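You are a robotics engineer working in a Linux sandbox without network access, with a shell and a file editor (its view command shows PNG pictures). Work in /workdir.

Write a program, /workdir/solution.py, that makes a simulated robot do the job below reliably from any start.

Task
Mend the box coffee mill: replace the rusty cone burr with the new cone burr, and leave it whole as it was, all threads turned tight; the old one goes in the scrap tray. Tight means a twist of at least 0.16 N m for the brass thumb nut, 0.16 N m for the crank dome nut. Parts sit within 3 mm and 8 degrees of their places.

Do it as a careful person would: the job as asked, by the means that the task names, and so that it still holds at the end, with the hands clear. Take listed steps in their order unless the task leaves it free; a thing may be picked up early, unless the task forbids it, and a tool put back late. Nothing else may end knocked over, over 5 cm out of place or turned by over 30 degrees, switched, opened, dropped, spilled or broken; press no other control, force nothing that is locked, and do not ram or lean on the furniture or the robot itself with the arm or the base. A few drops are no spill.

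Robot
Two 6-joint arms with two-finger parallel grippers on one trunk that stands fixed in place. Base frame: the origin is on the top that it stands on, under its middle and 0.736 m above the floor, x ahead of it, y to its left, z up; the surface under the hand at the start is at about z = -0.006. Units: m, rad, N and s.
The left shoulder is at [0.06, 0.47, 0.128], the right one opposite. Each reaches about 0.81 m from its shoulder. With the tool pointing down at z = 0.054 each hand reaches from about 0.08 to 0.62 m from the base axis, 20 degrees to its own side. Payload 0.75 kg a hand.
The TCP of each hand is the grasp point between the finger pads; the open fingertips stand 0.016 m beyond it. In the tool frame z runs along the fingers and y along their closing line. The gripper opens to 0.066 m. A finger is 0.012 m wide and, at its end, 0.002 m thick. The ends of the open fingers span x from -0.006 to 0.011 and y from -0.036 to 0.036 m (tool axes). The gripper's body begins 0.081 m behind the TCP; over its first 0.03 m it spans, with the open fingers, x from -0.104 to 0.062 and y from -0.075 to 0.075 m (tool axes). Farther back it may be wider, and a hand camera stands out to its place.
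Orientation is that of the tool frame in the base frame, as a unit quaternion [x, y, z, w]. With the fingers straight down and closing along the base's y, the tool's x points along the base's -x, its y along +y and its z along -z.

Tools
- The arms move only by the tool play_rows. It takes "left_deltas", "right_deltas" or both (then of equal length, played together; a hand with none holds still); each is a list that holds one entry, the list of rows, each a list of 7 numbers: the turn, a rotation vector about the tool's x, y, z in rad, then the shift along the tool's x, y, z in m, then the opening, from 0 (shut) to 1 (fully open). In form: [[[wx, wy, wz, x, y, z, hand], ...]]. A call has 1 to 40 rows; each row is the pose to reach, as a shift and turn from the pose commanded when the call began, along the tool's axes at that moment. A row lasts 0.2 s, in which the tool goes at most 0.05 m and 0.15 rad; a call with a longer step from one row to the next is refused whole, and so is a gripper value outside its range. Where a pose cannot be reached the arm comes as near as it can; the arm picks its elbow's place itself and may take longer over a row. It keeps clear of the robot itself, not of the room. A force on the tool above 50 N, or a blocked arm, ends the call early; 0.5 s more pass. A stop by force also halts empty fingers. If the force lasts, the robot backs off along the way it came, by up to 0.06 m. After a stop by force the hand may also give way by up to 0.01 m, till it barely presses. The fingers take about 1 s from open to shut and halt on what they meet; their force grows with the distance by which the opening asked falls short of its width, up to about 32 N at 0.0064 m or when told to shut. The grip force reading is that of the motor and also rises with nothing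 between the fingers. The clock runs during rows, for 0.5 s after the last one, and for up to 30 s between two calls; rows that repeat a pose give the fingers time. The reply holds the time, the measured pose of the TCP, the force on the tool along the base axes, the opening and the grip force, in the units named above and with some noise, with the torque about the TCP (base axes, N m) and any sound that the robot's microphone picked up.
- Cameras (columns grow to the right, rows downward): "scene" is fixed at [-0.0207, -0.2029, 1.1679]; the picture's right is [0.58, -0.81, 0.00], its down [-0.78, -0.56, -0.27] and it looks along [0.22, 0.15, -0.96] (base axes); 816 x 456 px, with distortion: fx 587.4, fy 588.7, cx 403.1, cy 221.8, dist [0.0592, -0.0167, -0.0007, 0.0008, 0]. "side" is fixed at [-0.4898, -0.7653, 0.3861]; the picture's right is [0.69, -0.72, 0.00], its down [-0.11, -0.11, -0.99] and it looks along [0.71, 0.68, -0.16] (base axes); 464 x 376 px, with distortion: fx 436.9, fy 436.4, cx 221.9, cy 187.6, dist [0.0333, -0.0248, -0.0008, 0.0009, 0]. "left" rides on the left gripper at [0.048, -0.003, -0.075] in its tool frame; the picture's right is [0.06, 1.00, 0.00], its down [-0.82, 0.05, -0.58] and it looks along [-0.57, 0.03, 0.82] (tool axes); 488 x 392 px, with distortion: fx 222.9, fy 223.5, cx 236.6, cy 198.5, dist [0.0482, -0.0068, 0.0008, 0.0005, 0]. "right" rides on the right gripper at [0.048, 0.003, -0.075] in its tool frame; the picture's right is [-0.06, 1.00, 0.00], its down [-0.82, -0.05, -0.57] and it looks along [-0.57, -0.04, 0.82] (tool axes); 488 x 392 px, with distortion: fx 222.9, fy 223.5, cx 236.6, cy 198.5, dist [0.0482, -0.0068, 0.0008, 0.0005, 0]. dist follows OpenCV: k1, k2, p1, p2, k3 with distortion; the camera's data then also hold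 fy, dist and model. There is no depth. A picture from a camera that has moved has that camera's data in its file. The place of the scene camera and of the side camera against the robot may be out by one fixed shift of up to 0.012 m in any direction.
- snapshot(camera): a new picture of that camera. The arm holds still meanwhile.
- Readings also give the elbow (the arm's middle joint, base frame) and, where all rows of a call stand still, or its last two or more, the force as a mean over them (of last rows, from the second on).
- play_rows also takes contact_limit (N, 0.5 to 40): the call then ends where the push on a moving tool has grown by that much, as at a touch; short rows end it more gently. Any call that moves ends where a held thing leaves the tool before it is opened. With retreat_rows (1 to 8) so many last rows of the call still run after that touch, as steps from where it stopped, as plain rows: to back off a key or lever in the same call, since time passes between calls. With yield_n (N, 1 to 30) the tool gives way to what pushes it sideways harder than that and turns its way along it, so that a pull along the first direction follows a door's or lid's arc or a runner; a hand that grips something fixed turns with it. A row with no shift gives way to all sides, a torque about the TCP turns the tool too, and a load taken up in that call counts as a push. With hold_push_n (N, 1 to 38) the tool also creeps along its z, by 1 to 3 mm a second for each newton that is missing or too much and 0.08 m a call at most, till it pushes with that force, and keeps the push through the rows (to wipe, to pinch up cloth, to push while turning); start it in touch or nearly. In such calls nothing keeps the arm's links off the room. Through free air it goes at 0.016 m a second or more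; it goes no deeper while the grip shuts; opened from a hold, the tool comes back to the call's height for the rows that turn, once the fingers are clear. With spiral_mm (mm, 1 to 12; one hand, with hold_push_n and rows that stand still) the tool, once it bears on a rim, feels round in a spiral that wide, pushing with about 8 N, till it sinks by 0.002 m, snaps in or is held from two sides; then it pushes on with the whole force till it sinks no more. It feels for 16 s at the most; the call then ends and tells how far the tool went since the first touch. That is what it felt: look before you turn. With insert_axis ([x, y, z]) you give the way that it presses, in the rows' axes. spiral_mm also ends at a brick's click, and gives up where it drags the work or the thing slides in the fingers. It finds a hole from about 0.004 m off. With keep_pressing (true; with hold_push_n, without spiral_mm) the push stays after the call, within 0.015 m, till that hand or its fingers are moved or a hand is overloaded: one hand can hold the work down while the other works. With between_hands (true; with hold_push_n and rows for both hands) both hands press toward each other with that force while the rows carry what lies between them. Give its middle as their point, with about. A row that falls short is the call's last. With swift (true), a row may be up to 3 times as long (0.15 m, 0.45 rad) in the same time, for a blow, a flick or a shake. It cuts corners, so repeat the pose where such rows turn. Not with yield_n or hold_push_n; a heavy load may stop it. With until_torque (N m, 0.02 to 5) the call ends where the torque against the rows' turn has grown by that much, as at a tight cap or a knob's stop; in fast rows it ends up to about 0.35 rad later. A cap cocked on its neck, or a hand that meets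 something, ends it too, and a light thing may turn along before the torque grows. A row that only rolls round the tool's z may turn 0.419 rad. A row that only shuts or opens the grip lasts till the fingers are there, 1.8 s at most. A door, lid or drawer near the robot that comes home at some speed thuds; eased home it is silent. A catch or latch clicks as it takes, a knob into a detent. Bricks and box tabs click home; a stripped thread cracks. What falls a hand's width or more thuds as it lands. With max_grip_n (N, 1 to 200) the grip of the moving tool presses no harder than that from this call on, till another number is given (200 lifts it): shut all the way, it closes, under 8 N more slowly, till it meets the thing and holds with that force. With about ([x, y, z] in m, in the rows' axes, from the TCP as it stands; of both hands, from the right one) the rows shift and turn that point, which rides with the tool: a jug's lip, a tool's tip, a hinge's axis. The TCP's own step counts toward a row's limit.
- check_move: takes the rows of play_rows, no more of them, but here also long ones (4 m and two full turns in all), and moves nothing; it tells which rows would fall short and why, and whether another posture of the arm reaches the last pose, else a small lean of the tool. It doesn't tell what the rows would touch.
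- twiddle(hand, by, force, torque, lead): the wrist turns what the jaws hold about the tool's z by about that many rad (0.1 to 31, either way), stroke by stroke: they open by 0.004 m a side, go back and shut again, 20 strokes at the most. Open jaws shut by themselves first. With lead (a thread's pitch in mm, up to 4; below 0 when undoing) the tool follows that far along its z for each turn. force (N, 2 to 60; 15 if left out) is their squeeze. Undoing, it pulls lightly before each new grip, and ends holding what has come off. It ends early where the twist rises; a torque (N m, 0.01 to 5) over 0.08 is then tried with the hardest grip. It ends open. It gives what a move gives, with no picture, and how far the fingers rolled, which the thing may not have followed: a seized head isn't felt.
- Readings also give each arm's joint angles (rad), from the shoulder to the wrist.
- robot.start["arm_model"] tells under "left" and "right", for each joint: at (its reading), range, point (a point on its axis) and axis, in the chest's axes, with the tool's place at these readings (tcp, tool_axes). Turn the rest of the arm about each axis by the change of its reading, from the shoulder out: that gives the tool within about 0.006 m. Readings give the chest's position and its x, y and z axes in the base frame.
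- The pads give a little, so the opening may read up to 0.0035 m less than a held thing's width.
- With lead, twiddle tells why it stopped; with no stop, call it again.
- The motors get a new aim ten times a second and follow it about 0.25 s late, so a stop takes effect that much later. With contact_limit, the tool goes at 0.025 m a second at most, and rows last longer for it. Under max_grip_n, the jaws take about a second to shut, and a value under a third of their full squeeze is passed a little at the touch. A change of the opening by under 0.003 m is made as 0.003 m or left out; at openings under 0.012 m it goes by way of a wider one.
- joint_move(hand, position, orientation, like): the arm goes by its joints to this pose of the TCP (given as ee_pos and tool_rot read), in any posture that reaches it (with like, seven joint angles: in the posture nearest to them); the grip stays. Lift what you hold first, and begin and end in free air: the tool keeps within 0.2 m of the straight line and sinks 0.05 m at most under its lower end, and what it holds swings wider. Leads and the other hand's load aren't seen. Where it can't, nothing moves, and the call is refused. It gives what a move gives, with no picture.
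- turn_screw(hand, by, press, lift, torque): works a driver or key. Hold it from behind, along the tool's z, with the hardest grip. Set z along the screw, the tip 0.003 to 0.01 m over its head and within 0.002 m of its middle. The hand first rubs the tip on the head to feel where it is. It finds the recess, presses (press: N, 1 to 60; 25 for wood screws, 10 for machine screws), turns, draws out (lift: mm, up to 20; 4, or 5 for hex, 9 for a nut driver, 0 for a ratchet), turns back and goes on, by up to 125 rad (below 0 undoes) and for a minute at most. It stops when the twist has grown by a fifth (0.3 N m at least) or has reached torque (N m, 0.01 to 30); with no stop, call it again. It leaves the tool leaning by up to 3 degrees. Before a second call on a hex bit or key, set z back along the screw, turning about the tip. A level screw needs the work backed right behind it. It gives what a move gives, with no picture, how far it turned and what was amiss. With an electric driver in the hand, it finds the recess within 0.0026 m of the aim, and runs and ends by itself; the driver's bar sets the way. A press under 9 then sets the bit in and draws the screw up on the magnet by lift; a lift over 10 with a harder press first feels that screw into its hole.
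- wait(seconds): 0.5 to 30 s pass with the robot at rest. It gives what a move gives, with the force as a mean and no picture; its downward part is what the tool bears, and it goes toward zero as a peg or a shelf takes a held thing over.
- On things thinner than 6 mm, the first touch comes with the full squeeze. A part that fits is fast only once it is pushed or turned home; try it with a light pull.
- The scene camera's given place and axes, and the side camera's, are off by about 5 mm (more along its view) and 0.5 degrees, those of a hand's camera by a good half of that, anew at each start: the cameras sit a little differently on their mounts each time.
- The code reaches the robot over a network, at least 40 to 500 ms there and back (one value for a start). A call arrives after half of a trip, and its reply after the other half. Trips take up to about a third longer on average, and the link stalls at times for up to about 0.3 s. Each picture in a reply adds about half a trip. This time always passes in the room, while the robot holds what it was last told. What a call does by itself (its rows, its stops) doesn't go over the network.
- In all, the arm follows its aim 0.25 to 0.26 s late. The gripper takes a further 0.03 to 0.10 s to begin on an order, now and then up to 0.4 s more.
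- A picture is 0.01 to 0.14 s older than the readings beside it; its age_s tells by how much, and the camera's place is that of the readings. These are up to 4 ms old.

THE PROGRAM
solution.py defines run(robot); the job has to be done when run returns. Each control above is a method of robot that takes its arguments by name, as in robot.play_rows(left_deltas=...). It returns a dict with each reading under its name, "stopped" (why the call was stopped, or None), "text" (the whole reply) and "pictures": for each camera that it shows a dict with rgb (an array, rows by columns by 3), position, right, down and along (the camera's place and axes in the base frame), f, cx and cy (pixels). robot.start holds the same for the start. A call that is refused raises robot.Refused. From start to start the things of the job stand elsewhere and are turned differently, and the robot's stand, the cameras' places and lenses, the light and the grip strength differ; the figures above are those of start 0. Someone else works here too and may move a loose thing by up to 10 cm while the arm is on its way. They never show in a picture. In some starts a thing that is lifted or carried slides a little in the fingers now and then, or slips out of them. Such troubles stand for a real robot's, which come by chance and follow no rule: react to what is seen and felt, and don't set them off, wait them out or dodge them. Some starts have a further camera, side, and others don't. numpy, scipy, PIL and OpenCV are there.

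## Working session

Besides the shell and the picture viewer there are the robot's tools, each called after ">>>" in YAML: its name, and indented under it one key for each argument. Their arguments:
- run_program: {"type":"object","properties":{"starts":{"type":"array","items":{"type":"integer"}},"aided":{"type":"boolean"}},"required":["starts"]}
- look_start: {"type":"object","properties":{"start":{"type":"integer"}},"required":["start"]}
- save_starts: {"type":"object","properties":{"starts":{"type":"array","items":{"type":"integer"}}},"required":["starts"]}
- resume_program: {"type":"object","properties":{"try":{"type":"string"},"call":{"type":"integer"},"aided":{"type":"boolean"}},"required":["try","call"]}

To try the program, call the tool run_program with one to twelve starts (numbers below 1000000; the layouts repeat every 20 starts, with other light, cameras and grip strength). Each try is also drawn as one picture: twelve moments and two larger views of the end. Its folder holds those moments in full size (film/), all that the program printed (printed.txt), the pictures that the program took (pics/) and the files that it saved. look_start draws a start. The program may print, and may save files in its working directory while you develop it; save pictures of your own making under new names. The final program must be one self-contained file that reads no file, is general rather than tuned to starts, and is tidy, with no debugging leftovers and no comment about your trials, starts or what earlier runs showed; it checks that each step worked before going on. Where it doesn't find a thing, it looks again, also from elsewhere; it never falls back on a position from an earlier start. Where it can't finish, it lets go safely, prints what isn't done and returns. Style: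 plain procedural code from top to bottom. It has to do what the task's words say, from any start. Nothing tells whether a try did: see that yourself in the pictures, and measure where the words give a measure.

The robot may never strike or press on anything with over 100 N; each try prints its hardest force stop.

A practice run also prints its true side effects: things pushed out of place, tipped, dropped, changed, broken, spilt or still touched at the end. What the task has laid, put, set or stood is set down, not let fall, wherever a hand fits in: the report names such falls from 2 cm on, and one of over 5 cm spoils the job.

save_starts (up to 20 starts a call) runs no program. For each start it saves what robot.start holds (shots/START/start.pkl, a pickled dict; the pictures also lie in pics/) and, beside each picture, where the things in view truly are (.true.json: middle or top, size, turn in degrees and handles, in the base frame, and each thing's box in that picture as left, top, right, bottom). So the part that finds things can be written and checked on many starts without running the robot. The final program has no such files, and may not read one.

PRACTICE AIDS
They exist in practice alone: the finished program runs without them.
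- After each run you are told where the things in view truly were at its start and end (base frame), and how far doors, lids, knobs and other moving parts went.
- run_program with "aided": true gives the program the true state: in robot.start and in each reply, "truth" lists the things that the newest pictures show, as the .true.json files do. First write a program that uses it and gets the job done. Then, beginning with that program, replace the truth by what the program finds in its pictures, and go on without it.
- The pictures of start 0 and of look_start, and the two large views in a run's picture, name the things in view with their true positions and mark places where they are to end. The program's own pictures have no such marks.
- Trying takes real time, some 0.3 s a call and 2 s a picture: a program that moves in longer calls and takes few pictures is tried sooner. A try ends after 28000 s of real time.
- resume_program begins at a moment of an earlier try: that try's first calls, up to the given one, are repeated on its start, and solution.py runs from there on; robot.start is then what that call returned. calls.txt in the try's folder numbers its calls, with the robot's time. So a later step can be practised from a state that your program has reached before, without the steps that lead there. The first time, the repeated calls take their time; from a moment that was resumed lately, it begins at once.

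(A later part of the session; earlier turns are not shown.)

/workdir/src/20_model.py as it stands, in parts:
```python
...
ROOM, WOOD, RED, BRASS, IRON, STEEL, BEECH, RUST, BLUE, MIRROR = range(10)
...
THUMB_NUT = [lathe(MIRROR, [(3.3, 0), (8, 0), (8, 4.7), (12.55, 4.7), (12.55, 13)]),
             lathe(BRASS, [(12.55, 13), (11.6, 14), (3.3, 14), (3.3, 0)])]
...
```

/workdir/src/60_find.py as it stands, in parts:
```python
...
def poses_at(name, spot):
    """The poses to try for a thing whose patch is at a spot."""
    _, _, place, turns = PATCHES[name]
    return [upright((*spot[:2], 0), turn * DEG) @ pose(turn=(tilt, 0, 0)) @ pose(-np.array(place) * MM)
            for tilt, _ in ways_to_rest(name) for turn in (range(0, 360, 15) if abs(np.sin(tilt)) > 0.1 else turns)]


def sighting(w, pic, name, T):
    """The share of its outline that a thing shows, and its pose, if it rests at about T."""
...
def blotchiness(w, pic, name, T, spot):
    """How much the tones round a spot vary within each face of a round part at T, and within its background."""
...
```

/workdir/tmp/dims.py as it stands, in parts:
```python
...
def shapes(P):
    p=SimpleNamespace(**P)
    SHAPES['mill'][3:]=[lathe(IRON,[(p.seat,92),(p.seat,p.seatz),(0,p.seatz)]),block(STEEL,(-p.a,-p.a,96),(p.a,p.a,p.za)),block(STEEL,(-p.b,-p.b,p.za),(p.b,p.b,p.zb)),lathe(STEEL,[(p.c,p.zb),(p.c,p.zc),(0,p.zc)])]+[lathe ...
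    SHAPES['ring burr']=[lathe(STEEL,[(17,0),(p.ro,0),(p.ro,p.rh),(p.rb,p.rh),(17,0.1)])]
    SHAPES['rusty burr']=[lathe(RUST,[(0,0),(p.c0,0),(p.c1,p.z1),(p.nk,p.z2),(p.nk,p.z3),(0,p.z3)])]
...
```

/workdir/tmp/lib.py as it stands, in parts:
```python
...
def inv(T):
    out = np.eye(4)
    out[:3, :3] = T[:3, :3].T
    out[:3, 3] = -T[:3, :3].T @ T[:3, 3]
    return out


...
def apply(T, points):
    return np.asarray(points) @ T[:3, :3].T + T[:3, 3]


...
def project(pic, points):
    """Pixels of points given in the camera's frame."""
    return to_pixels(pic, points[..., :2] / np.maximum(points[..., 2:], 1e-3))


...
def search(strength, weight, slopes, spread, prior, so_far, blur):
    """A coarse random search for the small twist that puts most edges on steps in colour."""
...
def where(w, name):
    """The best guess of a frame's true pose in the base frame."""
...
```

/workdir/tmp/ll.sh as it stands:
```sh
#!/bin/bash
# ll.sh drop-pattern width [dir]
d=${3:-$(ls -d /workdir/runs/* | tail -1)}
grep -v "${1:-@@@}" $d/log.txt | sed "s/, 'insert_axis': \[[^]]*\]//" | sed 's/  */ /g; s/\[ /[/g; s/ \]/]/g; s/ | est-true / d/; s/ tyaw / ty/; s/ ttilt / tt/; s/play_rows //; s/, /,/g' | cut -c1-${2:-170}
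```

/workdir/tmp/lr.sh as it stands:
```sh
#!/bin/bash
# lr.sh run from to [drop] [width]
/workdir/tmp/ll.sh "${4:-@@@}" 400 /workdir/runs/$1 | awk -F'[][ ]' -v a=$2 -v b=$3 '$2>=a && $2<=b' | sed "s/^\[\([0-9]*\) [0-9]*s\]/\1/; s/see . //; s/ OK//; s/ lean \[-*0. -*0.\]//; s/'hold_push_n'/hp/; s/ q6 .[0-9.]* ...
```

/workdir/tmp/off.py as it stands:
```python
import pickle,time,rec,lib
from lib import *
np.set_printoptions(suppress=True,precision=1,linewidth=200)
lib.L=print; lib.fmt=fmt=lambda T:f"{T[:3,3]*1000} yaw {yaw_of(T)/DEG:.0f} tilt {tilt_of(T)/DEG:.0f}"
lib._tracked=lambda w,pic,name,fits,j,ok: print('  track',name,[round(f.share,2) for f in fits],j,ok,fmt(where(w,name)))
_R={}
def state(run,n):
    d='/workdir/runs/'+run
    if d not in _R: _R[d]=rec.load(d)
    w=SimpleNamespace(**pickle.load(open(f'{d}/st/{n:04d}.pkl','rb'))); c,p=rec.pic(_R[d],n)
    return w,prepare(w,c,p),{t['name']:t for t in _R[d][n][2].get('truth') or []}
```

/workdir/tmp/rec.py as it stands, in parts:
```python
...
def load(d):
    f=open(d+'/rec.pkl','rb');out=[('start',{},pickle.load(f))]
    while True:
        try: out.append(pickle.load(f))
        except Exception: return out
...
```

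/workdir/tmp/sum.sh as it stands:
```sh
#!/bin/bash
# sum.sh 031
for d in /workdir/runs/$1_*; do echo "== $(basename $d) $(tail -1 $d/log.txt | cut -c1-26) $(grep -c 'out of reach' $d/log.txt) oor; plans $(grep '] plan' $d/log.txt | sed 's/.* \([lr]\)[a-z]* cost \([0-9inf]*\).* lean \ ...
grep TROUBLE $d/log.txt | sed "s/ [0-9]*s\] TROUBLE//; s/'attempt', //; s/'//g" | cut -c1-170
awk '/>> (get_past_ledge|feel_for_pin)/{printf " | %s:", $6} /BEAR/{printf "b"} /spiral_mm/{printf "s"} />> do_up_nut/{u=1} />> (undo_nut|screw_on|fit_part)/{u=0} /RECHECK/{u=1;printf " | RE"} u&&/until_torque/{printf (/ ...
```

>>> run_program:
  starts: [72,73,74,75,77,78,66,69]

```text
start 72: the program ran to its end; ended at 1631 s after 818 calls; force stops 0; side effects: none; picture: runs/045_start72/film.png
truly, at the start (base frame, m): new cone burr middle [0.074, -0.067, 0.015], turned 143.0 degrees; ring burr middle [0.191, 0.015, 0.11], turned -88.0 degrees; bean hopper middle [0.191, 0.015, 0.129], turned -43.0 degrees; mill crank middle [0.143, 0.014, 0.192], turned -178.0 degrees; brass thumb nut middle [0.134, 0.069, 0.133], turned -88.0 degrees; brass thumb nut middle [0.247, -0.038, 0.133], turned -88.0 degrees; crank dome nut middle [0.191, 0.015, 0.194], turned -88.0 degrees; rusty cone burr middle [0.191, 0.015, 0.115], turned -88.0 degrees; scrap top [0.218, 0.223, 0.003], turned -73.0 degrees; scrap tray middle [0.218, 0.223, 0.013], turned -73.0 degrees; coffee mill leaflet middle [0.444, -0.235, 0.138], turned -95.0 degrees; burr card middle [0.188, -0.265, 0.001], turned -88.0 degrees; box coffee mill middle [0.191, 0.015, 0.097], turned -88.0 degrees; box mill drawer middle [0.176, 0.015, 0.029], slid to 0.0 (shut 0.0, open 0.078)
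truly, at the end (base frame, m): new cone burr middle [0.208, 0.011, 0.115], turned -176.0 degrees; ring burr middle [0.208, 0.011, 0.11], turned -86.0 degrees; bean hopper middle [0.208, 0.011, 0.129], turned -42.0 degrees; mill crank middle [0.162, 0.008, 0.192], turned -176.0 degrees; brass thumb nut middle [0.15, 0.063, 0.133], turned -110.0 degrees; brass thumb nut middle [0.267, -0.04, 0.133], turned 16.0 degrees; crank dome nut middle [0.208, 0.011, 0.194], turned 96.0 degrees; rusty cone burr middle [0.218, 0.221, 0.019], turned 2.0 degrees; scrap top [0.218, 0.223, 0.003], turned -73.0 degrees; coffee mill leaflet middle [0.444, -0.235, 0.138], turned -95.0 degrees; burr card middle [0.188, -0.265, 0.001], turned -88.0 degrees; scrap tray middle [0.218, 0.223, 0.013], turned -73.0 degrees
truly, parts that move: box mill drawer slides from 0 (shut) to 78 (open) mm: 0 at the start, 0 to 0 on the way, 0 at the end
The mill is mended.

start 73: the program ran to its end; ended at 1846 s after 804 calls; force stops 0; side effects: none; picture: runs/045_start73/film.png
truly, at the start (base frame, m): new cone burr middle [0.367, -0.07, 0.013], turned 180.0 degrees; ring burr middle [0.216, -0.014, 0.103], turned -94.0 degrees; bean hopper middle [0.216, -0.014, 0.121], turned -49.0 degrees; mill crank middle [0.171, -0.011, 0.18], turned 176.0 degrees; brass thumb nut middle [0.167, 0.041, 0.127], turned 35.0 degrees; brass thumb nut middle [0.264, -0.07, 0.127], turned -23.0 degrees; crank dome nut middle [0.216, -0.014, 0.182], turned -94.0 degrees; rusty cone burr middle [0.216, -0.014, 0.107], turned -94.0 degrees; scrap top [0.269, 0.27, 0.002], turned -56.0 degrees; box coffee mill middle [0.216, -0.014, 0.091], turned -94.0 degrees; box mill drawer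 middle [0.201, -0.013, 0.026], slid to 0.0 (shut 0.0, open 0.074); scrap tray middle [0.269, 0.27, 0.012], turned -56.0 degrees; water flask middle [-0.014, 0.142, 0.04], turned -103.0 degrees; burr card middle [0.186, -0.293, 0.0], turned -94.0 degrees; coffee mill leaflet middle [0.493, -0.327, 0.131], turned -97.0 degrees
truly, at the end (base frame, m): new cone burr middle [0.219, -0.021, 0.107], turned 85.0 degrees; ring burr middle [0.219, -0.022, 0.103], turned -94.0 degrees; bean hopper middle [0.219, -0.022, 0.121], turned -50.0 degrees; mill crank middle [0.176, -0.017, 0.18], turned 174.0 degrees; brass thumb nut middle [0.172, 0.035, 0.124], turned 167.0 degrees; brass thumb nut middle [0.267, -0.077, 0.125], turned 171.0 degrees; crank dome nut middle [0.22, -0.021, 0.182], turned 12.0 degrees; rusty cone burr middle [0.27, 0.268, 0.017], turned 5.0 degrees; scrap top [0.269, 0.27, 0.002], turned -56.0 degrees; burr card middle [0.186, -0.293, 0.0], turned -94.0 degrees; scrap tray middle [0.269, 0.27, 0.012], turned -56.0 degrees; coffee mill leaflet middle [0.493, -0.327, 0.131], turned -97.0 degrees
truly, parts that move: box mill drawer slides from 0 (shut) to 74 (open) mm: 0 at the start, 0 to 0 on the way, 0 at the end
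Trouble: the crank is not where it was expected
The mill is mended.

start 74: the program ran to its end; ended at 1441 s after 724 calls; force stops 0; side effects: none; picture: runs/045_start74/film.png
truly, at the start (base frame, m): new cone burr middle [0.165, -0.194, 0.011], turned -77.0 degrees; ring burr middle [0.207, -0.017, 0.1], turned -98.0 degrees; bean hopper middle [0.207, -0.017, 0.118], turned -53.0 degrees; mill crank middle [0.163, -0.011, 0.176], turned 172.0 degrees; brass thumb nut middle [0.164, 0.041, 0.122], turned -98.0 degrees; brass thumb nut middle [0.251, -0.076, 0.122], turned -98.0 degrees; crank dome nut middle [0.207, -0.017, 0.178], turned -98.0 degrees; rusty cone burr middle [0.207, -0.017, 0.105], turned -98.0 degrees; scrap top [0.18, 0.264, 0.0], turned -69.0 degrees; box coffee mill middle [0.207, -0.017, 0.088], turned -98.0 degrees; box mill drawer middle [0.193, -0.015, 0.024], slid to 0.0 (shut 0.0, open 0.073); scrap tray middle [0.18, 0.264, 0.01], turned -69.0 degrees; coffee mill leaflet middle [0.446, -0.281, 0.125], turned -101.0 degrees; burr card middle [0.157, -0.293, -0.002], turned -98.0 degrees; water flask middle [-0.01, 0.156, 0.041], turned -107.0 degrees
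truly, at the end (base frame, m): new cone burr middle [0.218, -0.019, 0.105], turned -100.0 degrees; ring burr middle [0.218, -0.021, 0.1], turned -100.0 degrees; bean hopper middle [0.217, -0.019, 0.118], turned -55.0 degrees; mill crank middle [0.174, -0.012, 0.176], turned 170.0 degrees; brass thumb nut middle [0.176, 0.041, 0.121], turned -97.0 degrees; brass thumb nut middle [0.259, -0.078, 0.122], turned -151.0 degrees; crank dome nut middle [0.218, -0.019, 0.178], turned 61.0 degrees; rusty cone burr middle [0.187, 0.265, 0.015], turned -129.0 degrees; scrap top [0.18, 0.264, 0.0], turned -69.0 degrees; coffee mill leaflet middle [0.446, -0.281, 0.125], turned -101.0 degrees; burr card middle [0.157, -0.293, -0.002], turned -98.0 degrees; scrap tray middle [0.18, 0.264, 0.01], turned -69.0 degrees
truly, parts that move: box mill drawer slides from 0 (shut) to 73 (open) mm: 0 at the start, 0 to 0 on the way, 0 at the end
The mill is mended.

start 75: the program ran to its end; ended at 1525 s after 768 calls; force stops 0; side effects: none; picture: runs/045_start75/film.png
truly, at the start (base frame, m): new cone burr middle [0.247, -0.24, 0.013], turned 159.0 degrees; ring burr middle [0.177, -0.012, 0.1], turned -97.0 degrees; bean hopper middle [0.177, -0.012, 0.117], turned -52.0 degrees; mill crank middle [0.134, -0.007, 0.174], turned 173.0 degrees; brass thumb nut middle [0.133, 0.044, 0.122], turned 71.0 degrees; brass thumb nut middle [0.221, -0.068, 0.12], turned -97.0 degrees; crank dome nut middle [0.177, -0.012, 0.175], turned -97.0 degrees; rusty cone burr middle [0.177, -0.012, 0.104], turned -97.0 degrees; scrap top [0.125, 0.262, 0.003], turned -60.0 degrees; box coffee mill middle [0.177, -0.012, 0.088], turned -97.0 degrees; box mill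 drawer middle [0.163, -0.01, 0.026], slid to 0.0 (shut 0.0, open 0.071); coffee mill leaflet middle [0.405, -0.352, 0.126], turned -106.0 degrees; scrap tray middle [0.125, 0.262, 0.013], turned -60.0 degrees; burr card middle [0.134, -0.289, 0.0], turned -97.0 degrees
truly, at the end (base frame, m): new cone burr middle [0.187, -0.019, 0.104], turned -12.0 degrees; ring burr middle [0.187, -0.02, 0.099], turned -101.0 degrees; bean hopper middle [0.187, -0.019, 0.117], turned -57.0 degrees; mill crank middle [0.145, -0.01, 0.174], turned 168.0 degrees; brass thumb nut middle [0.149, 0.041, 0.12], turned -57.0 degrees; brass thumb nut middle [0.226, -0.078, 0.12], turned -171.0 degrees; crank dome nut middle [0.187, -0.019, 0.175], turned 33.0 degrees; rusty cone burr middle [0.133, 0.249, 0.017], turned -1.0 degrees; scrap top [0.125, 0.262, 0.003], turned -60.0 degrees; coffee mill leaflet middle [0.405, -0.352, 0.126], turned -106.0 degrees; burr card middle [0.134, -0.289, 0.0], turned -97.0 degrees; scrap tray middle [0.125, 0.262, 0.013], turned -60.0 degrees
truly, parts that move: box mill drawer slides from 0 (shut) to 71 (open) mm: 0 at the start, 0 to 0 on the way, 0 at the end
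Trouble: the near thumb nut is not where it was expected
The mill is mended.

start 77: the program ran to its end; ended at 1944 s after 915 calls; force stops 0; side effects: none; picture: runs/045_start77/film.png
truly, at the start (base frame, m): new cone burr middle [0.292, -0.073, 0.012], turned -90.0 degrees; ring burr middle [0.235, 0.042, 0.1], turned -76.0 degrees; bean hopper middle [0.235, 0.042, 0.118], turned -31.0 degrees; mill crank middle [0.192, 0.031, 0.176], turned -166.0 degrees; brass thumb nut middle [0.173, 0.079, 0.122], turned -76.0 degrees; brass thumb nut middle [0.298, 0.005, 0.122], turned -76.0 degrees; crank dome nut middle [0.235, 0.042, 0.178], turned -76.0 degrees; rusty cone burr middle [0.235, 0.042, 0.105], turned -76.0 degrees; scrap top [0.104, 0.192, 0.001], turned -71.0 degrees; box coffee mill middle [0.235, 0.042, 0.088], turned -76.0 degrees; box mill drawer middle [0.221, 0.039, 0.025], slid to 0.0 (shut 0.0, open 0.073); scrap tray middle [0.104, 0.192, 0.012], turned -71.0 degrees; burr card middle [0.296, -0.231, -0.001], turned -76.0 degrees; coffee mill leaflet middle [0.532, -0.095, 0.13], turned -74.0 degrees; water flask middle [-0.032, 0.118, 0.041], turned -84.0 degrees
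truly, at the end (base frame, m): new cone burr middle [0.233, 0.025, 0.105], turned -165.0 degrees; ring burr middle [0.233, 0.024, 0.1], turned -75.0 degrees; bean hopper middle [0.233, 0.024, 0.118], turned -31.0 degrees; mill crank middle [0.191, 0.015, 0.176], turned -167.0 degrees; brass thumb nut middle [0.171, 0.062, 0.121], turned -120.0 degrees; brass thumb nut middle [0.296, -0.012, 0.122], turned 83.0 degrees; crank dome nut middle [0.234, 0.025, 0.178], turned 144.0 degrees; rusty cone burr middle [0.106, 0.19, 0.016], turned -130.0 degrees; scrap top [0.104, 0.192, 0.001], turned -71.0 degrees; burr card middle [0.296, -0.231, -0.001], turned -76.0 degrees; scrap tray middle [0.104, 0.192, 0.012], turned -71.0 degrees
truly, parts that move: box mill drawer slides from 0 (shut) to 73 (open) mm: 0 at the start, 0 to 0 on the way, 0 at the end
Trouble: the far thumb nut is not where it was expected
The mill is mended.

start 78: the program ran to its end; ended at 1651 s after 746 calls; force stops 0; side effects: none; picture: runs/045_start78/film.png
truly, at the start (base frame, m): new cone burr middle [0.11, -0.164, 0.016], turned 112.0 degrees; ring burr middle [0.24, -0.027, 0.113], turned -95.0 degrees; bean hopper middle [0.24, -0.027, 0.132], turned -50.0 degrees; mill crank middle [0.192, -0.023, 0.195], turned 175.0 degrees; brass thumb nut middle [0.189, 0.033, 0.137], turned 54.0 degrees; brass thumb nut middle [0.291, -0.088, 0.138], turned -135.0 degrees; crank dome nut middle [0.24, -0.027, 0.197], turned -95.0 degrees; rusty cone burr middle [0.24, -0.027, 0.117], turned -95.0 degrees; scrap top [0.354, 0.207, 0.004], turned -99.0 degrees; box coffee mill middle [0.24, -0.027, 0.099], turned -95.0 degrees; box mill drawer middle [0.224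, -0.026, 0.03], slid to 0.0 (shut 0.0, open 0.079); scrap tray middle [0.354, 0.207, 0.015], turned -99.0 degrees; water flask middle [0.013, 0.133, 0.041], turned -103.0 degrees; coffee mill leaflet middle [0.484, -0.316, 0.128], turned -107.0 degrees; burr card middle [0.205, -0.305, 0.002], turned -95.0 degrees
truly, at the end (base frame, m): new cone burr middle [0.236, -0.025, 0.117], turned 81.0 degrees; ring burr middle [0.236, -0.026, 0.112], turned -99.0 degrees; bean hopper middle [0.236, -0.026, 0.132], turned -54.0 degrees; mill crank middle [0.189, -0.018, 0.195], turned 171.0 degrees; brass thumb nut middle [0.189, 0.038, 0.135], turned 44.0 degrees; brass thumb nut middle [0.283, -0.089, 0.136], turned -26.0 degrees; crank dome nut middle [0.236, -0.025, 0.197], turned 106.0 degrees; rusty cone burr middle [0.358, 0.205, 0.02], turned 171.0 degrees; scrap top [0.354, 0.207, 0.004], turned -99.0 degrees; burr card middle [0.205, -0.305, 0.002], turned -95.0 degrees; coffee mill leaflet middle [0.484, -0.316, 0.128], turned -107.0 degrees; scrap tray middle [0.354, 0.207, 0.015], turned -99.0 degrees
truly, parts that move: box mill drawer slides from 0 (shut) to 79 (open) mm: 0 at the start, 0 to 0 on the way, 0 at the end
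The mill is mended.

start 66: the program ran to its end; ended at 1815 s after 855 calls; force stops 0; side effects: none; picture: runs/045_start66/film.png
truly, at the start (base frame, m): new cone burr middle [0.364, 0.114, 0.014], turned -139.0 degrees; ring burr middle [0.176, 0.0, 0.102], turned -81.0 degrees; bean hopper middle [0.176, 0.0, 0.12], turned -36.0 degrees; mill crank middle [0.133, -0.006, 0.178], turned -171.0 degrees; brass thumb nut middle [0.118, 0.043, 0.125], turned -48.0 degrees; brass thumb nut middle [0.234, -0.042, 0.123], turned -81.0 degrees; crank dome nut middle [0.176, 0.0, 0.18], turned -81.0 degrees; rusty cone burr middle [0.176, 0.0, 0.107], turned -81.0 degrees; scrap top [0.233, 0.167, 0.003], turned -90.0 degrees; scrap tray middle [0.233, 0.167, 0.013], turned -90.0 degrees; box coffee mill middle [0.176, 0.0, 0.09], turned -81.0 degrees; coffee mill leaflet middle [0.464, -0.236, 0.134], turned -94.0 degrees; box mill drawer middle [0.162, -0.002, 0.027], slid to 0.0 (shut 0.0, open 0.072); burr card middle [0.209, -0.278, 0.001], turned -81.0 degrees
truly, at the end (base frame, m): new cone burr middle [0.197, 0.003, 0.107], turned 5.0 degrees; ring burr middle [0.198, 0.002, 0.102], turned -86.0 degrees; bean hopper middle [0.196, 0.003, 0.12], turned -40.0 degrees; mill crank middle [0.153, 0.0, 0.178], turned -176.0 degrees; brass thumb nut middle [0.142, 0.05, 0.123], turned 115.0 degrees; brass thumb nut middle [0.252, -0.043, 0.123], turned -122.0 degrees; crank dome nut middle [0.197, 0.003, 0.18], turned -95.0 degrees; rusty cone burr middle [0.234, 0.164, 0.018], turned 29.0 degrees; scrap top [0.233, 0.167, 0.003], turned -90.0 degrees; burr card middle [0.209, -0.278, 0.001], turned -81.0 degrees; coffee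 mill leaflet middle [0.464, -0.236, 0.134], turned -94.0 degrees; scrap tray middle [0.233, 0.167, 0.013], turned -90.0 degrees
truly, parts that move: box mill drawer slides from 0 (shut) to 72 (open) mm: 0 at the start, 0 to 0 on the way, 0 at the end
Trouble: the new burr has slipped out of the fingers
Trouble: the crank has slipped out of the fingers
The mill is mended.

start 69: the program ran to its end; ended at 1498 s after 742 calls; force stops 0; side effects: none; picture: runs/045_start69/film.png
truly, at the start (base frame, m): new cone burr middle [0.314, -0.19, 0.008], turned 159.0 degrees; ring burr middle [0.187, -0.073, 0.099], turned -53.0 degrees; bean hopper middle [0.187, -0.073, 0.118], turned -8.0 degrees; mill crank middle [0.15, -0.1, 0.178], turned -143.0 degrees; brass thumb nut middle [0.113, -0.062, 0.121], turned -53.0 degrees; brass thumb nut middle [0.261, -0.084, 0.121], turned -53.0 degrees; crank dome nut middle [0.187, -0.073, 0.179], turned -53.0 degrees; rusty cone burr middle [0.187, -0.073, 0.104], turned -53.0 degrees; scrap top [0.054, 0.19, -0.004], turned -76.0 degrees; burr card middle [0.347, -0.303, -0.006], turned -53.0 degrees; box coffee mill middle [0.187, -0.073, 0.087], turned -53.0 degrees; box mill drawer middle [0.175, -0.082, 0.021], slid to 0.0 (shut 0.0, open 0.075); coffee mill leaflet middle [0.565, -0.076, 0.115], turned -55.0 degrees
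truly, at the end (base frame, m): new cone burr middle [0.216, -0.06, 0.104], turned 142.0 degrees; ring burr middle [0.216, -0.061, 0.099], turned -36.0 degrees; bean hopper middle [0.216, -0.061, 0.117], turned 7.0 degrees; mill crank middle [0.188, -0.096, 0.178], turned -128.0 degrees; brass thumb nut middle [0.141, -0.07, 0.121], turned -23.0 degrees; brass thumb nut middle [0.29, -0.051, 0.121], turned 44.0 degrees; crank dome nut middle [0.216, -0.061, 0.179], turned 173.0 degrees; rusty cone burr middle [0.054, 0.19, 0.012], turned 14.0 degrees; scrap top [0.054, 0.19, -0.004], turned -76.0 degrees; burr card middle [0.347, -0.303, -0.006], turned -53.0 degrees; scrap tray middle [0.054, 0.19, 0.006], turned -76.0 degrees
truly, parts that move: box mill drawer slides from 0 (shut) to 75 (open) mm: 0 at the start, 0 to 0 on the way, 0 at the end
The mill is mended.
```

```bash
cd /workdir; tmp/sum.sh 045 | cut -c1-420; cat tmp/yaw.py | head -30
```

```text
== 045_start66 [855 1815s] real 2194.8395 0 oor; plans l8 l11 l13 l14 l24/16 l17 l13 l13 l15/10 l10 l8/16 l10 l10 l8 l11 l7 
[431 the new burr has slipped out of the fingers [fit_part, bring_over, travel, play, send]
[729 the crank has slipped out of the fingers [fit_part, bring_over, travel, play, send]
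 | new:bbbbb | hopper:bbbb | near:s..........! 0 [13 17 22 24 38 39] | far:s..........! 0 [9 10 17 14 13 18 20 20] 0 [9 21 24 32 15 21 33 36] | crank:s | dome:s..........! 0 [20 29 21 16 19 6 10 24] 0 [34 40]
== 045_start69 [742 1498s] real 1884.7501 0 oor; plans r9 r12 l11 r15 l16/24 l12/20 l16/20 r16 l9/20 l10/24 l11 r10 r9 r7 
 | new:bbbbbb | hopper:bbb | near:s.........! 0 [20 27 32 41] | far:s.......! 0 [6 11 11 10 19 12 16 13] 0 [17 24 28 26 28 35] | crank:s | dome:s........! 0 [20 31 32 39]
== 045_start72 [818 1631s] real 2055.3518 0 oor; plans l8 l10 l13 r12 l21/13 l15/20 l14 l30/10 l15 l13/16 l10 r19 l10 l7 
 | new:bbbbbbbbbbbbbbbbbb | hopper:bbbbbbb | near:s..........! 0 [8 12 14 22 27 38 43] | far:s.........! 0 [9 8 12 14 11 14 17 19] 0 [8 9 14 22 20 25 30 30] 0 [13 -1 22 39] | crank:s | dome:s..........! 0 [8 1 15 26 31 34 45]
== 045_start73 [804 1845s] real 2253.3140 0 oor; plans l8 r11 l13 r14 l13/13 l12 l14 r18 l8 l10/16 l10 r11 r9 l15 l7 
[681 the crank is not where it was expected [fit_part, pick_up, reach_for, look]
 | new:bbbbbbbbbbbbbbb | hopper:bbbbb | near:s...........! 0 [9 7 12 21 29 41 39] | far:s..........! 0 [11 9 18 18 16 17 19 21] 0 [18 18 30 30 33 27] | crank:s | dome:s...........! 0 [15 20 28 18 12 10 29 32] 0 [39]
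== 045_start74 [724 1441s] real 1797.4927 0 oor; plans l8 l9 l11 r12 l13/16 l13 l15/10 r16 l11/10 l9/24 l9 r9 l8 l7 
 | new:bbbbbb | hopper:bbbb | near:s.........! 0 [21 25 36 41] | far:s........! 0 [14 17 16 14 19 21 31 28] 0 [23 27 33] | crank:s | dome:s........! 0 [19 30 32 23 36]
== 045_start75 [768 1525s] real 1893.8927 0 oor; plans l7 l9 l16 r14 l18/16 l14 l16 r15 l12 l13/24 l20 l30 r11 l11 l7 
[510 the near thumb nut is not where it was expected [screw_on, pick_up, reach_for, look]
 | new:bbbbbbbbbbbbbbbbbbbbb | hopper:bbb | near:s........! 0 [12 20 26 32 41] | far:s.......! 0 [8 9 11 11 13 13 18 18] 0 [20 25 24 17 25 28 34 32] | crank:s | dome:s........! 0 [30 26 22 28 35]
== 045_start77 [915 1944s] real 2353.9205 0 oor; plans l7 l10 l12 r11 r14/16 l14/20 l13 r17/20 l14/20 r11/24 l10 r10 r116/140 r20/50 r14 l8 l6 
[638 the far thumb nut is not where it was expected [screw_on, pick_up, reach_for, look]
 | new:bbbbbbbbbbbbbbbb | hopper:bbbb | near:s..........! 0 [21 20 28 38 34] | far:s..........! 0 [7 8 17 17 21 17 26 23] 0 [23 14 14 27 32 34] | crank:s | dome:s..........! 0 [23 20 2 16 29 40 42]
== 045_start78 [746 1650s] real 2066.7613 0 oor; plans r11 l13 l12 r17 l20/13 l18/10 l16/10 r14 l12/10 l10/16 l16 r12 l11 r8 
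 | new:bbbbbb | hopper:bbb | near:s...........! 0 [21 32 41] | far:s..........! 0 [9 9 12 16 14 22 23 29] 0 [30 32 35] | crank:s | dome:s...........! 0 [37 37]
import sys,glob,re
for d in sorted(glob.glob(f'/workdir/runs/{sys.argv[1]}_*')):
    last=None; ev=''; fn=''; out=[]
    for l in open(d+'/log.txt'):
        m=re.search(r'>> (undo_nut|do_up_nut|lift_off|get_past_ledge|feel_for_pin|take_hold) \w+ (\w+)',l)
        if m: fn=m[1][:5]+'-'+m[2]
        if 'RECHECK' in l: fn='RE-'+l.split()[3]
        if 'twists' in l:
            v=[float(x) for x in re.findall(r'-?\d+\.?\d*',l.split('twists')[1])]; ev='w'+','.join(f'{x+v[0]:.0f}' for x in v[2:])
        if 'until_torque' in l: ev='spin'+('!'+re.search(r'row (\d+)',l)[1] if 'stopped' in l else '')+' T'+re.search(r'Tz (\S+)',l)[1]
        m=re.search(r'see . mill OK.*\[([^\]]*)\] yaw (\S+)',l)
        if m:
            y=float(m[2]); p=[float(x) for x in m[1].split()]
            if last and fn and (abs(y-last[0])>1.5 or abs(p[0]-last[1][0])+abs(p[1]-last[1][1])>6): out.append(f"{l.split()[0][1:]} {fn} {ev} {y-last[0]:+.0f}d {((p[0]-last[1][0])**2+(p[1]-last[1][1])**2)**.5:.0f}mm")
            last=y,p; ev=''
    print(d[-8:],'; '.join(out))
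```

```bash
cd /workdir; python3 tmp/yaw.py 045; tmp/lr.sh 045_start77 636 740 " \. " 130 | grep -E "lies|plan|TROUBLE|sighting| NO" | sed 's/(array.*//'; for d in runs/045*; do grep -E "see . (near|far) thumb nut OK.* rel" $d/log.txt | awk '{k=$5; sub(/.*rel [^ ]* /,""); a[k]=$0} END{printf "%s %s; ", a["near"], a["far"]}' | sed 's/  */ /g; s/tilt 0.0//g'; done
```

```text
_start66 291 undo_-far  +0d 5mm
_start69 312 lift_-hopper  +7d 4mm; 427 get_p-new  +3d 1mm
_start72 419 take_-new  +2d 4mm
_start73 
_start74 675 feel_-dome  +2d 2mm
_start75 727 do_up-dome spin T0.0 -2d 1mm; 731 do_up-dome spin T0.0 -2d 1mm
_start77 269 undo_-far  +2d 3mm; 582 do_up-near spin T-0.01 -1d 5mm
_start78 
638 far thumb nut NO 0.01 chi 0.7 [135.6 -129.3 -4.3] yaw -29.8 
638 TROUBLE the far thumb nut is not where it was expected ['attempt','screw_on','pick_up','reach_for','look']
647 lies [153.5 -88.2 8.2] yaw -53.2 lean [-45.9 -34.3] 1.00 view 40 30 []
650 lies [149.7 -89.8 10.] yaw 0.0 FLIP 1.42 view 120 30 []
652 lies [149.9 -90.3 10.1] yaw 0.0 FLIP 1.55 view 60 30 []
654 lies [149.2 -89.1 10.] yaw 0.0 FLIP 1.30 view 140 30 []
657 lies [148.9 -91.2 10.1] yaw 0.0 FLIP 1.20 view 20 30 []
659 plan far thumb nut table right cost 116.8 other 261.0 heading 45 lean 140 
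684 lies [18.7 -187.2 7.8] yaw 104.3 lean [55.5 14.1] 1.25 view -0 30 []
686 lies [19.2 -187.8 7.6] yaw 105.7 lean [55.2 15.5] 1.58 view 20 30 []
689 lies [21.9 -186.7 8.1] yaw 105.0 lean [55.3 14.9] 1.52 view 160 30 []
691 lies [20.2 -185.6 8.] yaw 104.4 lean [55.5 14.3] 1.53 view -160 30 []
694 lies [18.6 -187.2 7.7] yaw 105.9 lean [55.1 15.7] 1.73 view -20 30 []
696 plan far thumb nut table right cost 20.6 other 72.4 heading 15 lean 50 
720 lies [145.5 -149.2 -3.7] yaw 0.0 1.14 view 160 30 []
723 lies [144. -150.3 -3.9] yaw 0.0 1.23 view -0 30 []
726 lies [146.3 -149.6 -3.6] yaw 0.0 1.55 view 140 30 []
729 lies [143.7 -150.7 -3.8] yaw 0.0 1.69 view 20 30 []
731 plan far thumb nut mill right cost 14.9 other 18.2 heading 105 lean 0 
[ 0. -0. -0.2]  [-0. 0. -0.8]  ; [-0. -0. -0.5]  [ 0. 0. -0.7]  ; [ 0. -0. -0.7]  [-0. 0. -0.6]  ; [-0. 0. -0.7]  [ 0. 0. -0.7]  ; [ 0. 0. -0.2]  [-0. -0. -0.1]  ; [ 0. -0. -0.7]  [-0. 0. -0.2]  ; [-0. -0. -0.4]  [ 0. -0. -0.2]  ; [-0. -0. -0.1]  [ 0. 0. -1.1]  ; 
```

```bash
cd /workdir/tmp && export OMP_NUM_THREADS=1; cat ../src/*.py > lib.py; tmp=1; ./lr.sh 045_start77 285 300 " \. " 130 | head -12; python3 - <<'E'
from off import *
import glob
ims=[]
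N=[int(x[-8:-4]) for x in sorted(glob.glob('../runs/045_start77/st/0*'))]
log=open('../runs/045_start77/log.txt').read().splitlines()
n0=[int(l.split()[0][1:]) for l in log if '>> let_go' in l and 'far' in l][0]; n0=min(n for n in N if n>n0)
for n,p in [(n0,(.1356,-.1293)),(638,(.15,-.09)),(650,(.15,-.09)),(652,(.15,-.09)),(657,(.15,-.09)),(686,(.019,-.187)),(720,(.145,-.15)),(729,(.145,-.15))]:
    w,pic,t=state('045_start77',n)
    u,v=project(pic,apply(inv(where(w,pic['camera'])),np.r_[p,0.005])).astype(int); u=np.clip(u,50,438);v=np.clip(v,40,352)
    ims.append(cv2.resize(pic['rgb'][v-40:v+40,u-50:u+50],(250,200),interpolation=cv2.INTER_CUBIC)[::-1,::-1])
cv2.imwrite('a.png',np.vstack([np.hstack(ims[:4]),np.hstack(ims[4:])])[...,::-1])
E
cat > drift.py <<'E'
import sys,glob,re,numpy as np
for d in sorted(glob.glob(f'/workdir/runs/{sys.argv[1]}_*')):
    last=None; fn=''; acc={}
    for l in open(d+'/log.txt'):
        m=re.search(r'>> (undo_nut|do_up_nut|lift_off|slide_on|feel_for_pin) \w+ (\w+)',l)
        if m: fn=m[1][:4]+'-'+m[2][:4]
        m=re.search(r'see . mill OK.*\[([^\]]*)\] yaw (\S+)',l)
        if m:
            p=np.array([float(x) for x in m[1].split()][:2]+[float(m[2])])
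            if last is not None and fn: acc[fn]=acc.get(fn,0)+p-last
            last=p
    print(d[-2:],'; '.join(f"{k} {v[0]:.0f},{v[1]:.0f},{v[2]:.0f}d" for k,v in acc.items() if np.hypot(*v[:2])>4 or abs(v[2])>2.5),'TOTAL',np.round(sum(acc.values())))
E
python3 drift.py 045
```

```text
286 guess r mill 0.49 chi 0.2 [242. 32.4 -4.1] yaw 18.3 lean [0. 0.2] s 0.967 
286 mill 0.49 chi 1.0 [242.1 32.8 -4.4] yaw 18.4 s 0.967 
286 >> set_down right far thumb nut table
288 far thumb nut 0.76 chi 0.9 [128. -155.8 88.5] yaw -29.6 
292 >> let_go right far thumb nut table
295 far thumb nut 0.71 chi 0.5 [127.7 -152.4 -5.1] yaw -29.8 
295 >> put_aside hopper
297 plan hopper table right cost 14.8 other 22.6 heading 66 lean 16 (array([1.1,0.5,1.1,0.2,1.3,-0.1]),np.float64(0.0))
299 mill 0.52 chi 1.5 [242.3 32.8 -4.5] yaw 18.4 s 0.967 
66 undo-far 5,4,1d; do_u-far 10,2,-3d TOTAL [20.  3. -3.]
69 undo-dome 1,4,-0d; undo-far 10,-2,4d; lift-hopp -0,3,8d; slid-new -0,0,3d; do_u-near 6,1,-1d; do_u-far 5,3,1d; do_u-dome 3,5,-1d TOTAL [29. 13. 15.]
72 lift-rust 4,-0,3d; do_u-near 4,-1,-1d; do_u-dome 2,-4,1d TOTAL [17. -4.  2.]
73 undo-far 4,-5,2d; do_u-far 1,-5,-2d TOTAL [ 4. -7. -1.]
74 do_u-far -0,6,1d; do_u-dome 5,-2,-1d TOTAL [10. -1. -1.]
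75 do_u-near 4,-5,-1d; do_u-dome 4,0,-6d TOTAL [10. -6. -5.]
77 undo-far 9,-11,4d; do_u-near -17,0,-2d; do_u-far 6,-4,-2d TOTAL [ -4. -17.  -0.]
78 do_u-near -4,6,-2d TOTAL [-4.  2. -3.]
```

View /workdir/tmp/a.png

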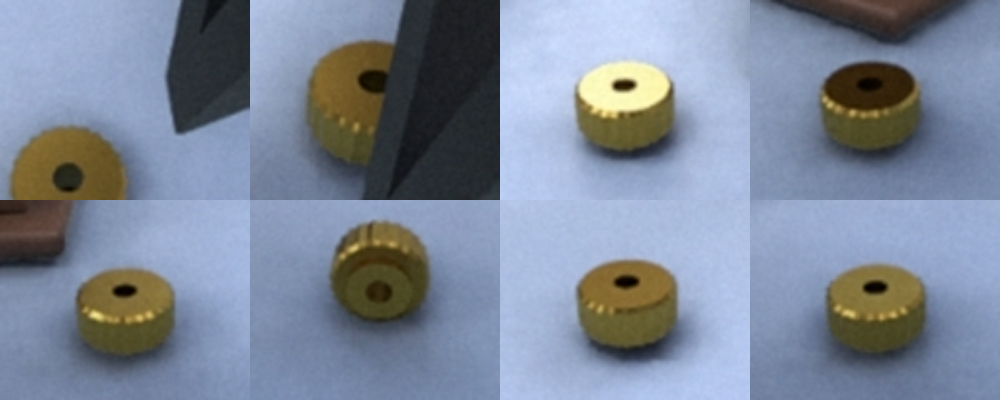

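```bash
cd /workdir/tmp && export OMP_NUM_THREADS=1; cat > d4.py <<'E'
from off import *
import re,os
S=[]
for run,labs in [('045_start77',{647:0,684:None,720:0}),('045_start75',{0:0}),('043_start41',{0:None,35:180,63:None,73:0}),('041_start41',{0:180,58:None,96:180,130:None}),('042_start40',{0:0,49:-1,79:None,142:180,170:None,198:0,204:None})]:
    lines=open(f'../runs/{run}/log.txt').read().splitlines()
    for l in lines:
        if '] lies' in l:
            n=int(l.split()[0][1:]); lab=labs[max(k for k in labs if k<=n)]
            if lab is None: continue
            w,pic,t=state(run,n); part='far thumb nut' if run=='045_start77' else 'near thumb nut'
            p=apply(where(w,part),(0,0,.01)); tt=[x['tilt'] for x in _R['/workdir/runs/'+run][n][2].get('truth') or [] if 'thumb' in x['name'] and np.hypot(*(x['centre']-p)[:2])<.02] if False else ''
            S.append((run,n,part,lab,w,pic,p))
S+=[(run,n,part,lab,w,dict(pic,faint=4),np.r_[p,0.003]) for run,n,part,d,lab,w,pic,p in pickle.load(open('tumbled.pkl','rb')) if 'thumb' in part and lab!=90 and run[:3]=='037']
pickle.dump(S,open('nuts.pkl','wb'))
for run,n,part,lab,w,pic,p in S:
    out=[]
    for M in (THUMB_NUT,[dict(s,stuff=MIRROR) for s in THUMB_NUT]):
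        w.shapes[part]=M; P=poses_at(part,p); F=[sighting(w,pic,part,T) for T in (P[0],P[-1])]; B=[blotchiness(w,pic,part,T,p) for _,T in F]
        out+=[F[0][0]/F[1][0],B[1]/B[0]]
    print(run[:3],n,lab,*[f"{x:.2f}" for x in out])
E
python3 d4.py | paste - -
```

```text
045 647 0 1.25 0.81 1.39 0.82	045 650 0 0.63 1.09 1.29 1.07
045 652 0 1.07 0.86 1.33 0.84	045 654 0 1.18 1.01 1.34 0.99
045 657 0 1.29 0.85 1.41 0.83	045 720 0 1.32 0.86 1.39 0.85
045 723 0 1.30 0.84 1.40 0.82	045 726 0 1.27 0.99 1.38 0.98
045 729 0 1.36 0.81 1.45 0.80	045 519 0 1.25 0.96 1.28 0.96
045 522 0 1.28 1.17 1.35 1.19	043 35 180 1.20 0.60 1.18 0.60
043 37 180 1.06 0.59 1.08 0.59	043 73 0 1.33 0.99 1.38 0.98
043 76 0 1.25 1.05 1.32 1.02	041 28 180 1.09 0.61 1.08 0.61
041 30 180 1.05 0.62 1.05 0.63	041 96 180 1.00 0.63 1.01 0.63
041 100 180 0.96 0.33 0.98 0.34	042 35 0 1.38 1.07 1.50 1.07
042 39 0 1.29 0.84 1.38 0.84	042 49 -1 1.39 1.07 1.47 1.08
042 53 -1 1.22 0.58 1.29 0.57	042 142 180 1.10 0.67 1.04 0.68
042 145 180 0.99 0.41 0.97 0.41	042 198 0 1.32 0.98 1.45 0.95
042 201 0 1.32 0.96 1.35 0.94	037 2 0 1.34 1.04 1.40 1.02
037 4 0 1.35 0.85 1.43 0.84	037 7 0 1.24 0.93 1.28 0.93
037 10 0 1.27 0.96 1.59 1.02	037 12 0 1.15 0.96 1.49 0.94
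037 46 180 0.57 0.45 0.91 0.43	037 48 180 0.99 0.49 0.96 0.49
037 51 180 1.01 0.47 1.01 0.47	037 53 180 0.97 0.37 0.95 0.38
037 56 180 0.90 0.45 0.89 0.45	
```

```bash
cd /workdir; cat > tmp/shares.py <<'E'
import sys,glob,re,numpy as np,collections
S=collections.defaultdict(list)
for r in sys.argv[1:]:
  for d in sorted(glob.glob(f'/workdir/runs/{r}_*')):
    for l in open(d+'/log.txt'):
        m=re.search(r'^\[(\d+).*see [lr] ([a-z ]+) (OK|NO) (?:JUMP\S*)? ?(\d\.\d+)',l)
        if m: S[m[2].replace('near ','').replace('far ','')].append((float(m[4]),d.split('start')[1]+':'+m[1]))
for k,v in S.items():
    v.sort(); a=np.array([x[0] for x in v]); print(k,len(v),np.percentile(a,[1,5,50]).round(2),[f"{s} {n}" for s,n in v if s>0.12][:6])
E
python3 tmp/shares.py 033 045; tmp/lr.sh 045_start69 305 316 "" 140; tmp/lr.sh 045_start77 574 590 "" 140
```

```text
mill 3009 [0.38 0.43 0.58] ['0.32 43:277', '0.32 46:299', '0.32 77:544', '0.33 66:273', '0.34 46:288', '0.34 66:279']
tray 32 [0.31 0.35 0.48] ['0.29 75:342', '0.34 78:379', '0.36 43:348', '0.36 72:396', '0.39 47:378', '0.4 45:351']
new burr 487 [0.21 0.37 0.54] ['0.15 46:49', '0.2 46:37', '0.21 46:49', '0.23 46:33', '0.24 46:37', '0.27 46:33']
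dome nut 571 [0.36 0.51 0.68] ['0.24 51:756', '0.32 74:102', '0.33 74:653', '0.34 66:122', '0.35 51:123', '0.35 66:767']
crank 262 [0.33 0.37 0.52] ['0.29 73:708', '0.33 40:121', '0.33 40:125', '0.34 40:672', '0.34 74:114', '0.34 74:638']
thumb nut 1195 [0.05 0.45 0.59] ['0.14 46:711', '0.16 41:240', '0.17 41:240', '0.17 46:706', '0.18 46:706', '0.18 46:800']
hopper 332 [0.15 0.41 0.53] ['0.33 42:541', '0.33 72:330', '0.36 42:312', '0.36 46:367', '0.38 46:374', '0.38 72:524']
ring burr 229 [0.33 0.36 0.49] ['0.25 45:465', '0.31 40:445', '0.32 45:462', '0.34 41:490', '0.34 45:459', '0.34 66:492']
rusty burr 48 [0.29 0.35 0.48] ['0.24 41:422', '0.34 69:374', '0.35 42:392', '0.36 74:380', '0.37 75:329', '0.38 43:335']
305 . l 3 [0.1 0.4 0.1 5.5 -2.8 15.3] p [169.7 -59.1 148.] F [-0.6,2.6,1.9] Tz -0.03 w 0.0198 
306 mill 0.44 chi 1.2 [204.5 -70.5 -10.] yaw 41.9 s 1.005 
307 . l 1 [-0. -2.3 -0.1 -11.2 3.6 -34.9] p [169.9 -58.7 164.4] F [0.3,-1.8,-5.0] Tz 0.03 w 0.0198 
308 . l 3 [-0.2 1.6 0.2 12.3 -3.1 26.5] p [169.9 -56.5 148.5] F [0.6,-7.3,3.2] Tz 0.04 w 0.0198 
308 >> take_hold left hopper
309 . l 2 [0. 0. 0. 0. 0. 0.] p [169.5 -57.1 148.2] F [1.7,-9.7,5.0] Tz -0.09 w 0.0042 
310 hopper 0.49 chi 4.3 rel 7.5d [-0.1 3.2 0.5] tilt 1.2 
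310 >> lift_off left hopper
311 . l 2 [1.6 0.4 2.1 -9. 2.2 -7.9] p [169.7 -58.7 157.4] F [-2.6,13.3,-6.6] Tz -0.04 w 0.0042 
312 guess l mill JUMP(0.27) 0.38 chi 2.4 [-0.1 -0.1 7. 2.3 2.7 0.2] [204.5 -67.2 -9.9] yaw 48.9 lean [-0.1 -0.] s 1.005 
312 mill JUMP(0.24) 0.38 chi 1.0 [-0. -0. 7. 2.2 2.7 0.2] [204.2 -67. -10.1] yaw 48.9 s 1.005 
313 . l 3 [-0.7 -1.8 0.8 -5.1 1.5 -25.7] p [169.1 -57.7 166.] F [1.7,-3.3,-7.6] Tz -0.01 w 0.0042 
314 guess l mill 0.38 chi 0.1 [204.5 -66.9 -10.3] yaw 48.9 lean [0. -0.1] s 1.005 
314 mill 0.38 chi 0.4 [204.5 -67.2 -10.1] yaw 48.9 s 1.005 
315 . l 3 [-0.6 1.2 -1.3 -3.9 0.1 -7.7] p [168.9 -57.7 185.4] F [-0.4,4.4,-7.1] Tz -0.09 w 0.0042 
316 guess l mill 0.40 chi 0.4 [204.4 -66.9 -10.6] yaw 49.3 lean [-0.1 -0.] s 1.005 
316 mill 0.40 chi 1.1 [204.2 -67.2 -10.1] yaw 49.3 s 1.005 
574 . l 2 [0. 0. 0. 0. 0. 0.] {'spiral_mm': 3,hp: 4} p [173.5 60.7 146.3] F [-0.1,1.8,1.0] Tz 0.04 w 0.022 !{ row 2: it sank and bears again
575 mill 0.57 chi 1.1 [242.4 30.2 -3.8] yaw 18.5 s 0.967 
575 near thumb nut 0.67 chi 0.9 rel -0.7d [-1.8 0.9 7.4] tilt 0.6 
575 >> do_up_nut left near thumb nut
576 . l 2 [0. 0. 0. 0. 0. 0.] p [173.3 60.7 146.3] F [-1.7,2.2,-0.6] Tz -0.01 w 0.0343 
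577 mill 0.53 chi 0.4 [242.5 30.1 -3.8] yaw 18.5 s 0.967 
577 near thumb nut 0.61 chi 3.8 rel -45.7d [-0. -0. 6.4] tilt 0.0 
578 . l 6 [-0.7 2.1 -46.2 -2.6 -0.6 4.3] p [174.7 59.9 142.8] F [-3.2,7.3,-2.6] Tz -0.03 w 0.0343 
579 . l 1 [-0.1 -0.4 0.4 -0.7 -0.2 4.4] p [175.1 58.5 141.2] F [-1.7,3.4,2.9] Tz 0.04 w 0.0343 
580 . l 1 [0.8 0.2 0. 0.8 0.2 -7.] p [175.5 58.6 141.2] F [1.0,-0.5,-1.4] Tz 0.04 w 0.0343 
581 . l 30 [0. 0. 0. 0. 0. 0.] {'until_torque': 0.08} p [174.7 58.8 141.1] F [0.2,-1.7,-0.9] Tz -0.01 w 0.0343 
582 mill 0.75 chi 4.3 [237.3 31.3 -3.8] yaw 17.9 s 0.966 
582 near thumb nut 0.58 chi 3.7 rel -45.7d [-0. -0. 5.8] tilt 0.0 
583 . l 1 [0.2 -0.1 0.3 5.4 4.6 -1.9] p [170.6 59.1 141.3] F [2.7,-10.8,0.6] Tz 0.03 w 0.0343 
584 . l 1 [-1. 0.4 0.5 0.4 0.7 2.7] p [169.8 60.1 141.] F [2.2,-6.8,-1.0] Tz 0.0 w 0.0343 
585 . l 30 [0. 0. 0. 0. 0. 0.] {'until_torque': 0.08} p [167.5 61.6 140.7] F [1.1,-4.2,-0.6] Tz -0.01 w 0.0339 
586 mill 0.79 chi 0.9 [235.6 31.2 -3.7] yaw 18.0 s 0.966 
586 near thumb nut 0.56 chi 1.8 rel -45.7d [-0. -0. 5.3] tilt 0.0 
587 . l 1 [0.5 -0.6 -0.9 -2.3 -3.3 2.9] p [169. 59.8 140.8] F [-0.7,0.5,0.0] Tz -0.02 w 0.0339 
588 . l 30 [0. 0. 0. 0. 0. 0.] {'until_torque': 0.08} p [170.6 59.2 140.3] F [1.4,-1.5,-0.2] Tz 0.02 w 0.0347 
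589 mill 0.78 chi 2.9 [232.4 31. -3.7] yaw 17.6 s 0.966 
589 near thumb nut 0.59 chi 1.8 rel -45.7d [-0. -0. 4.8] tilt 0.0 
590 . l 1 [-1.1 1.4 1. 4.8 4.3 -1.] p [165.3 60.6 140.5] F [0.8,-1.8,-0.7] Tz 0.02 w 0.0347 
```

```bash
cd /workdir; ls; wc -l src/*; cat build.sh; diff -r src tmp/src_045 && echo same
```

```text
__pycache__
build.sh
dev
pics
runs
shots
solution.py
src
start0
tmp
   31 src/00_head.py
   79 src/10_pose.py
  111 src/20_model.py
  232 src/30_fit.py
  262 src/40_state.py
  186 src/50_move.py
  175 src/60_find.py
  179 src/70_plan.py
  456 src/80_work.py
  156 src/90_run.py
 1867 total
#!/bin/bash
# build.sh final | dev [experiment file]
cd /workdir
if [ "$1" = final ]; then cat src/*.py | grep -v '#DEV' > solution.py
else cat src/*.py $2 dev/hooks.py > solution.py; fi
python3 -m py_compile solution.py && wc -l solution.py
same
```

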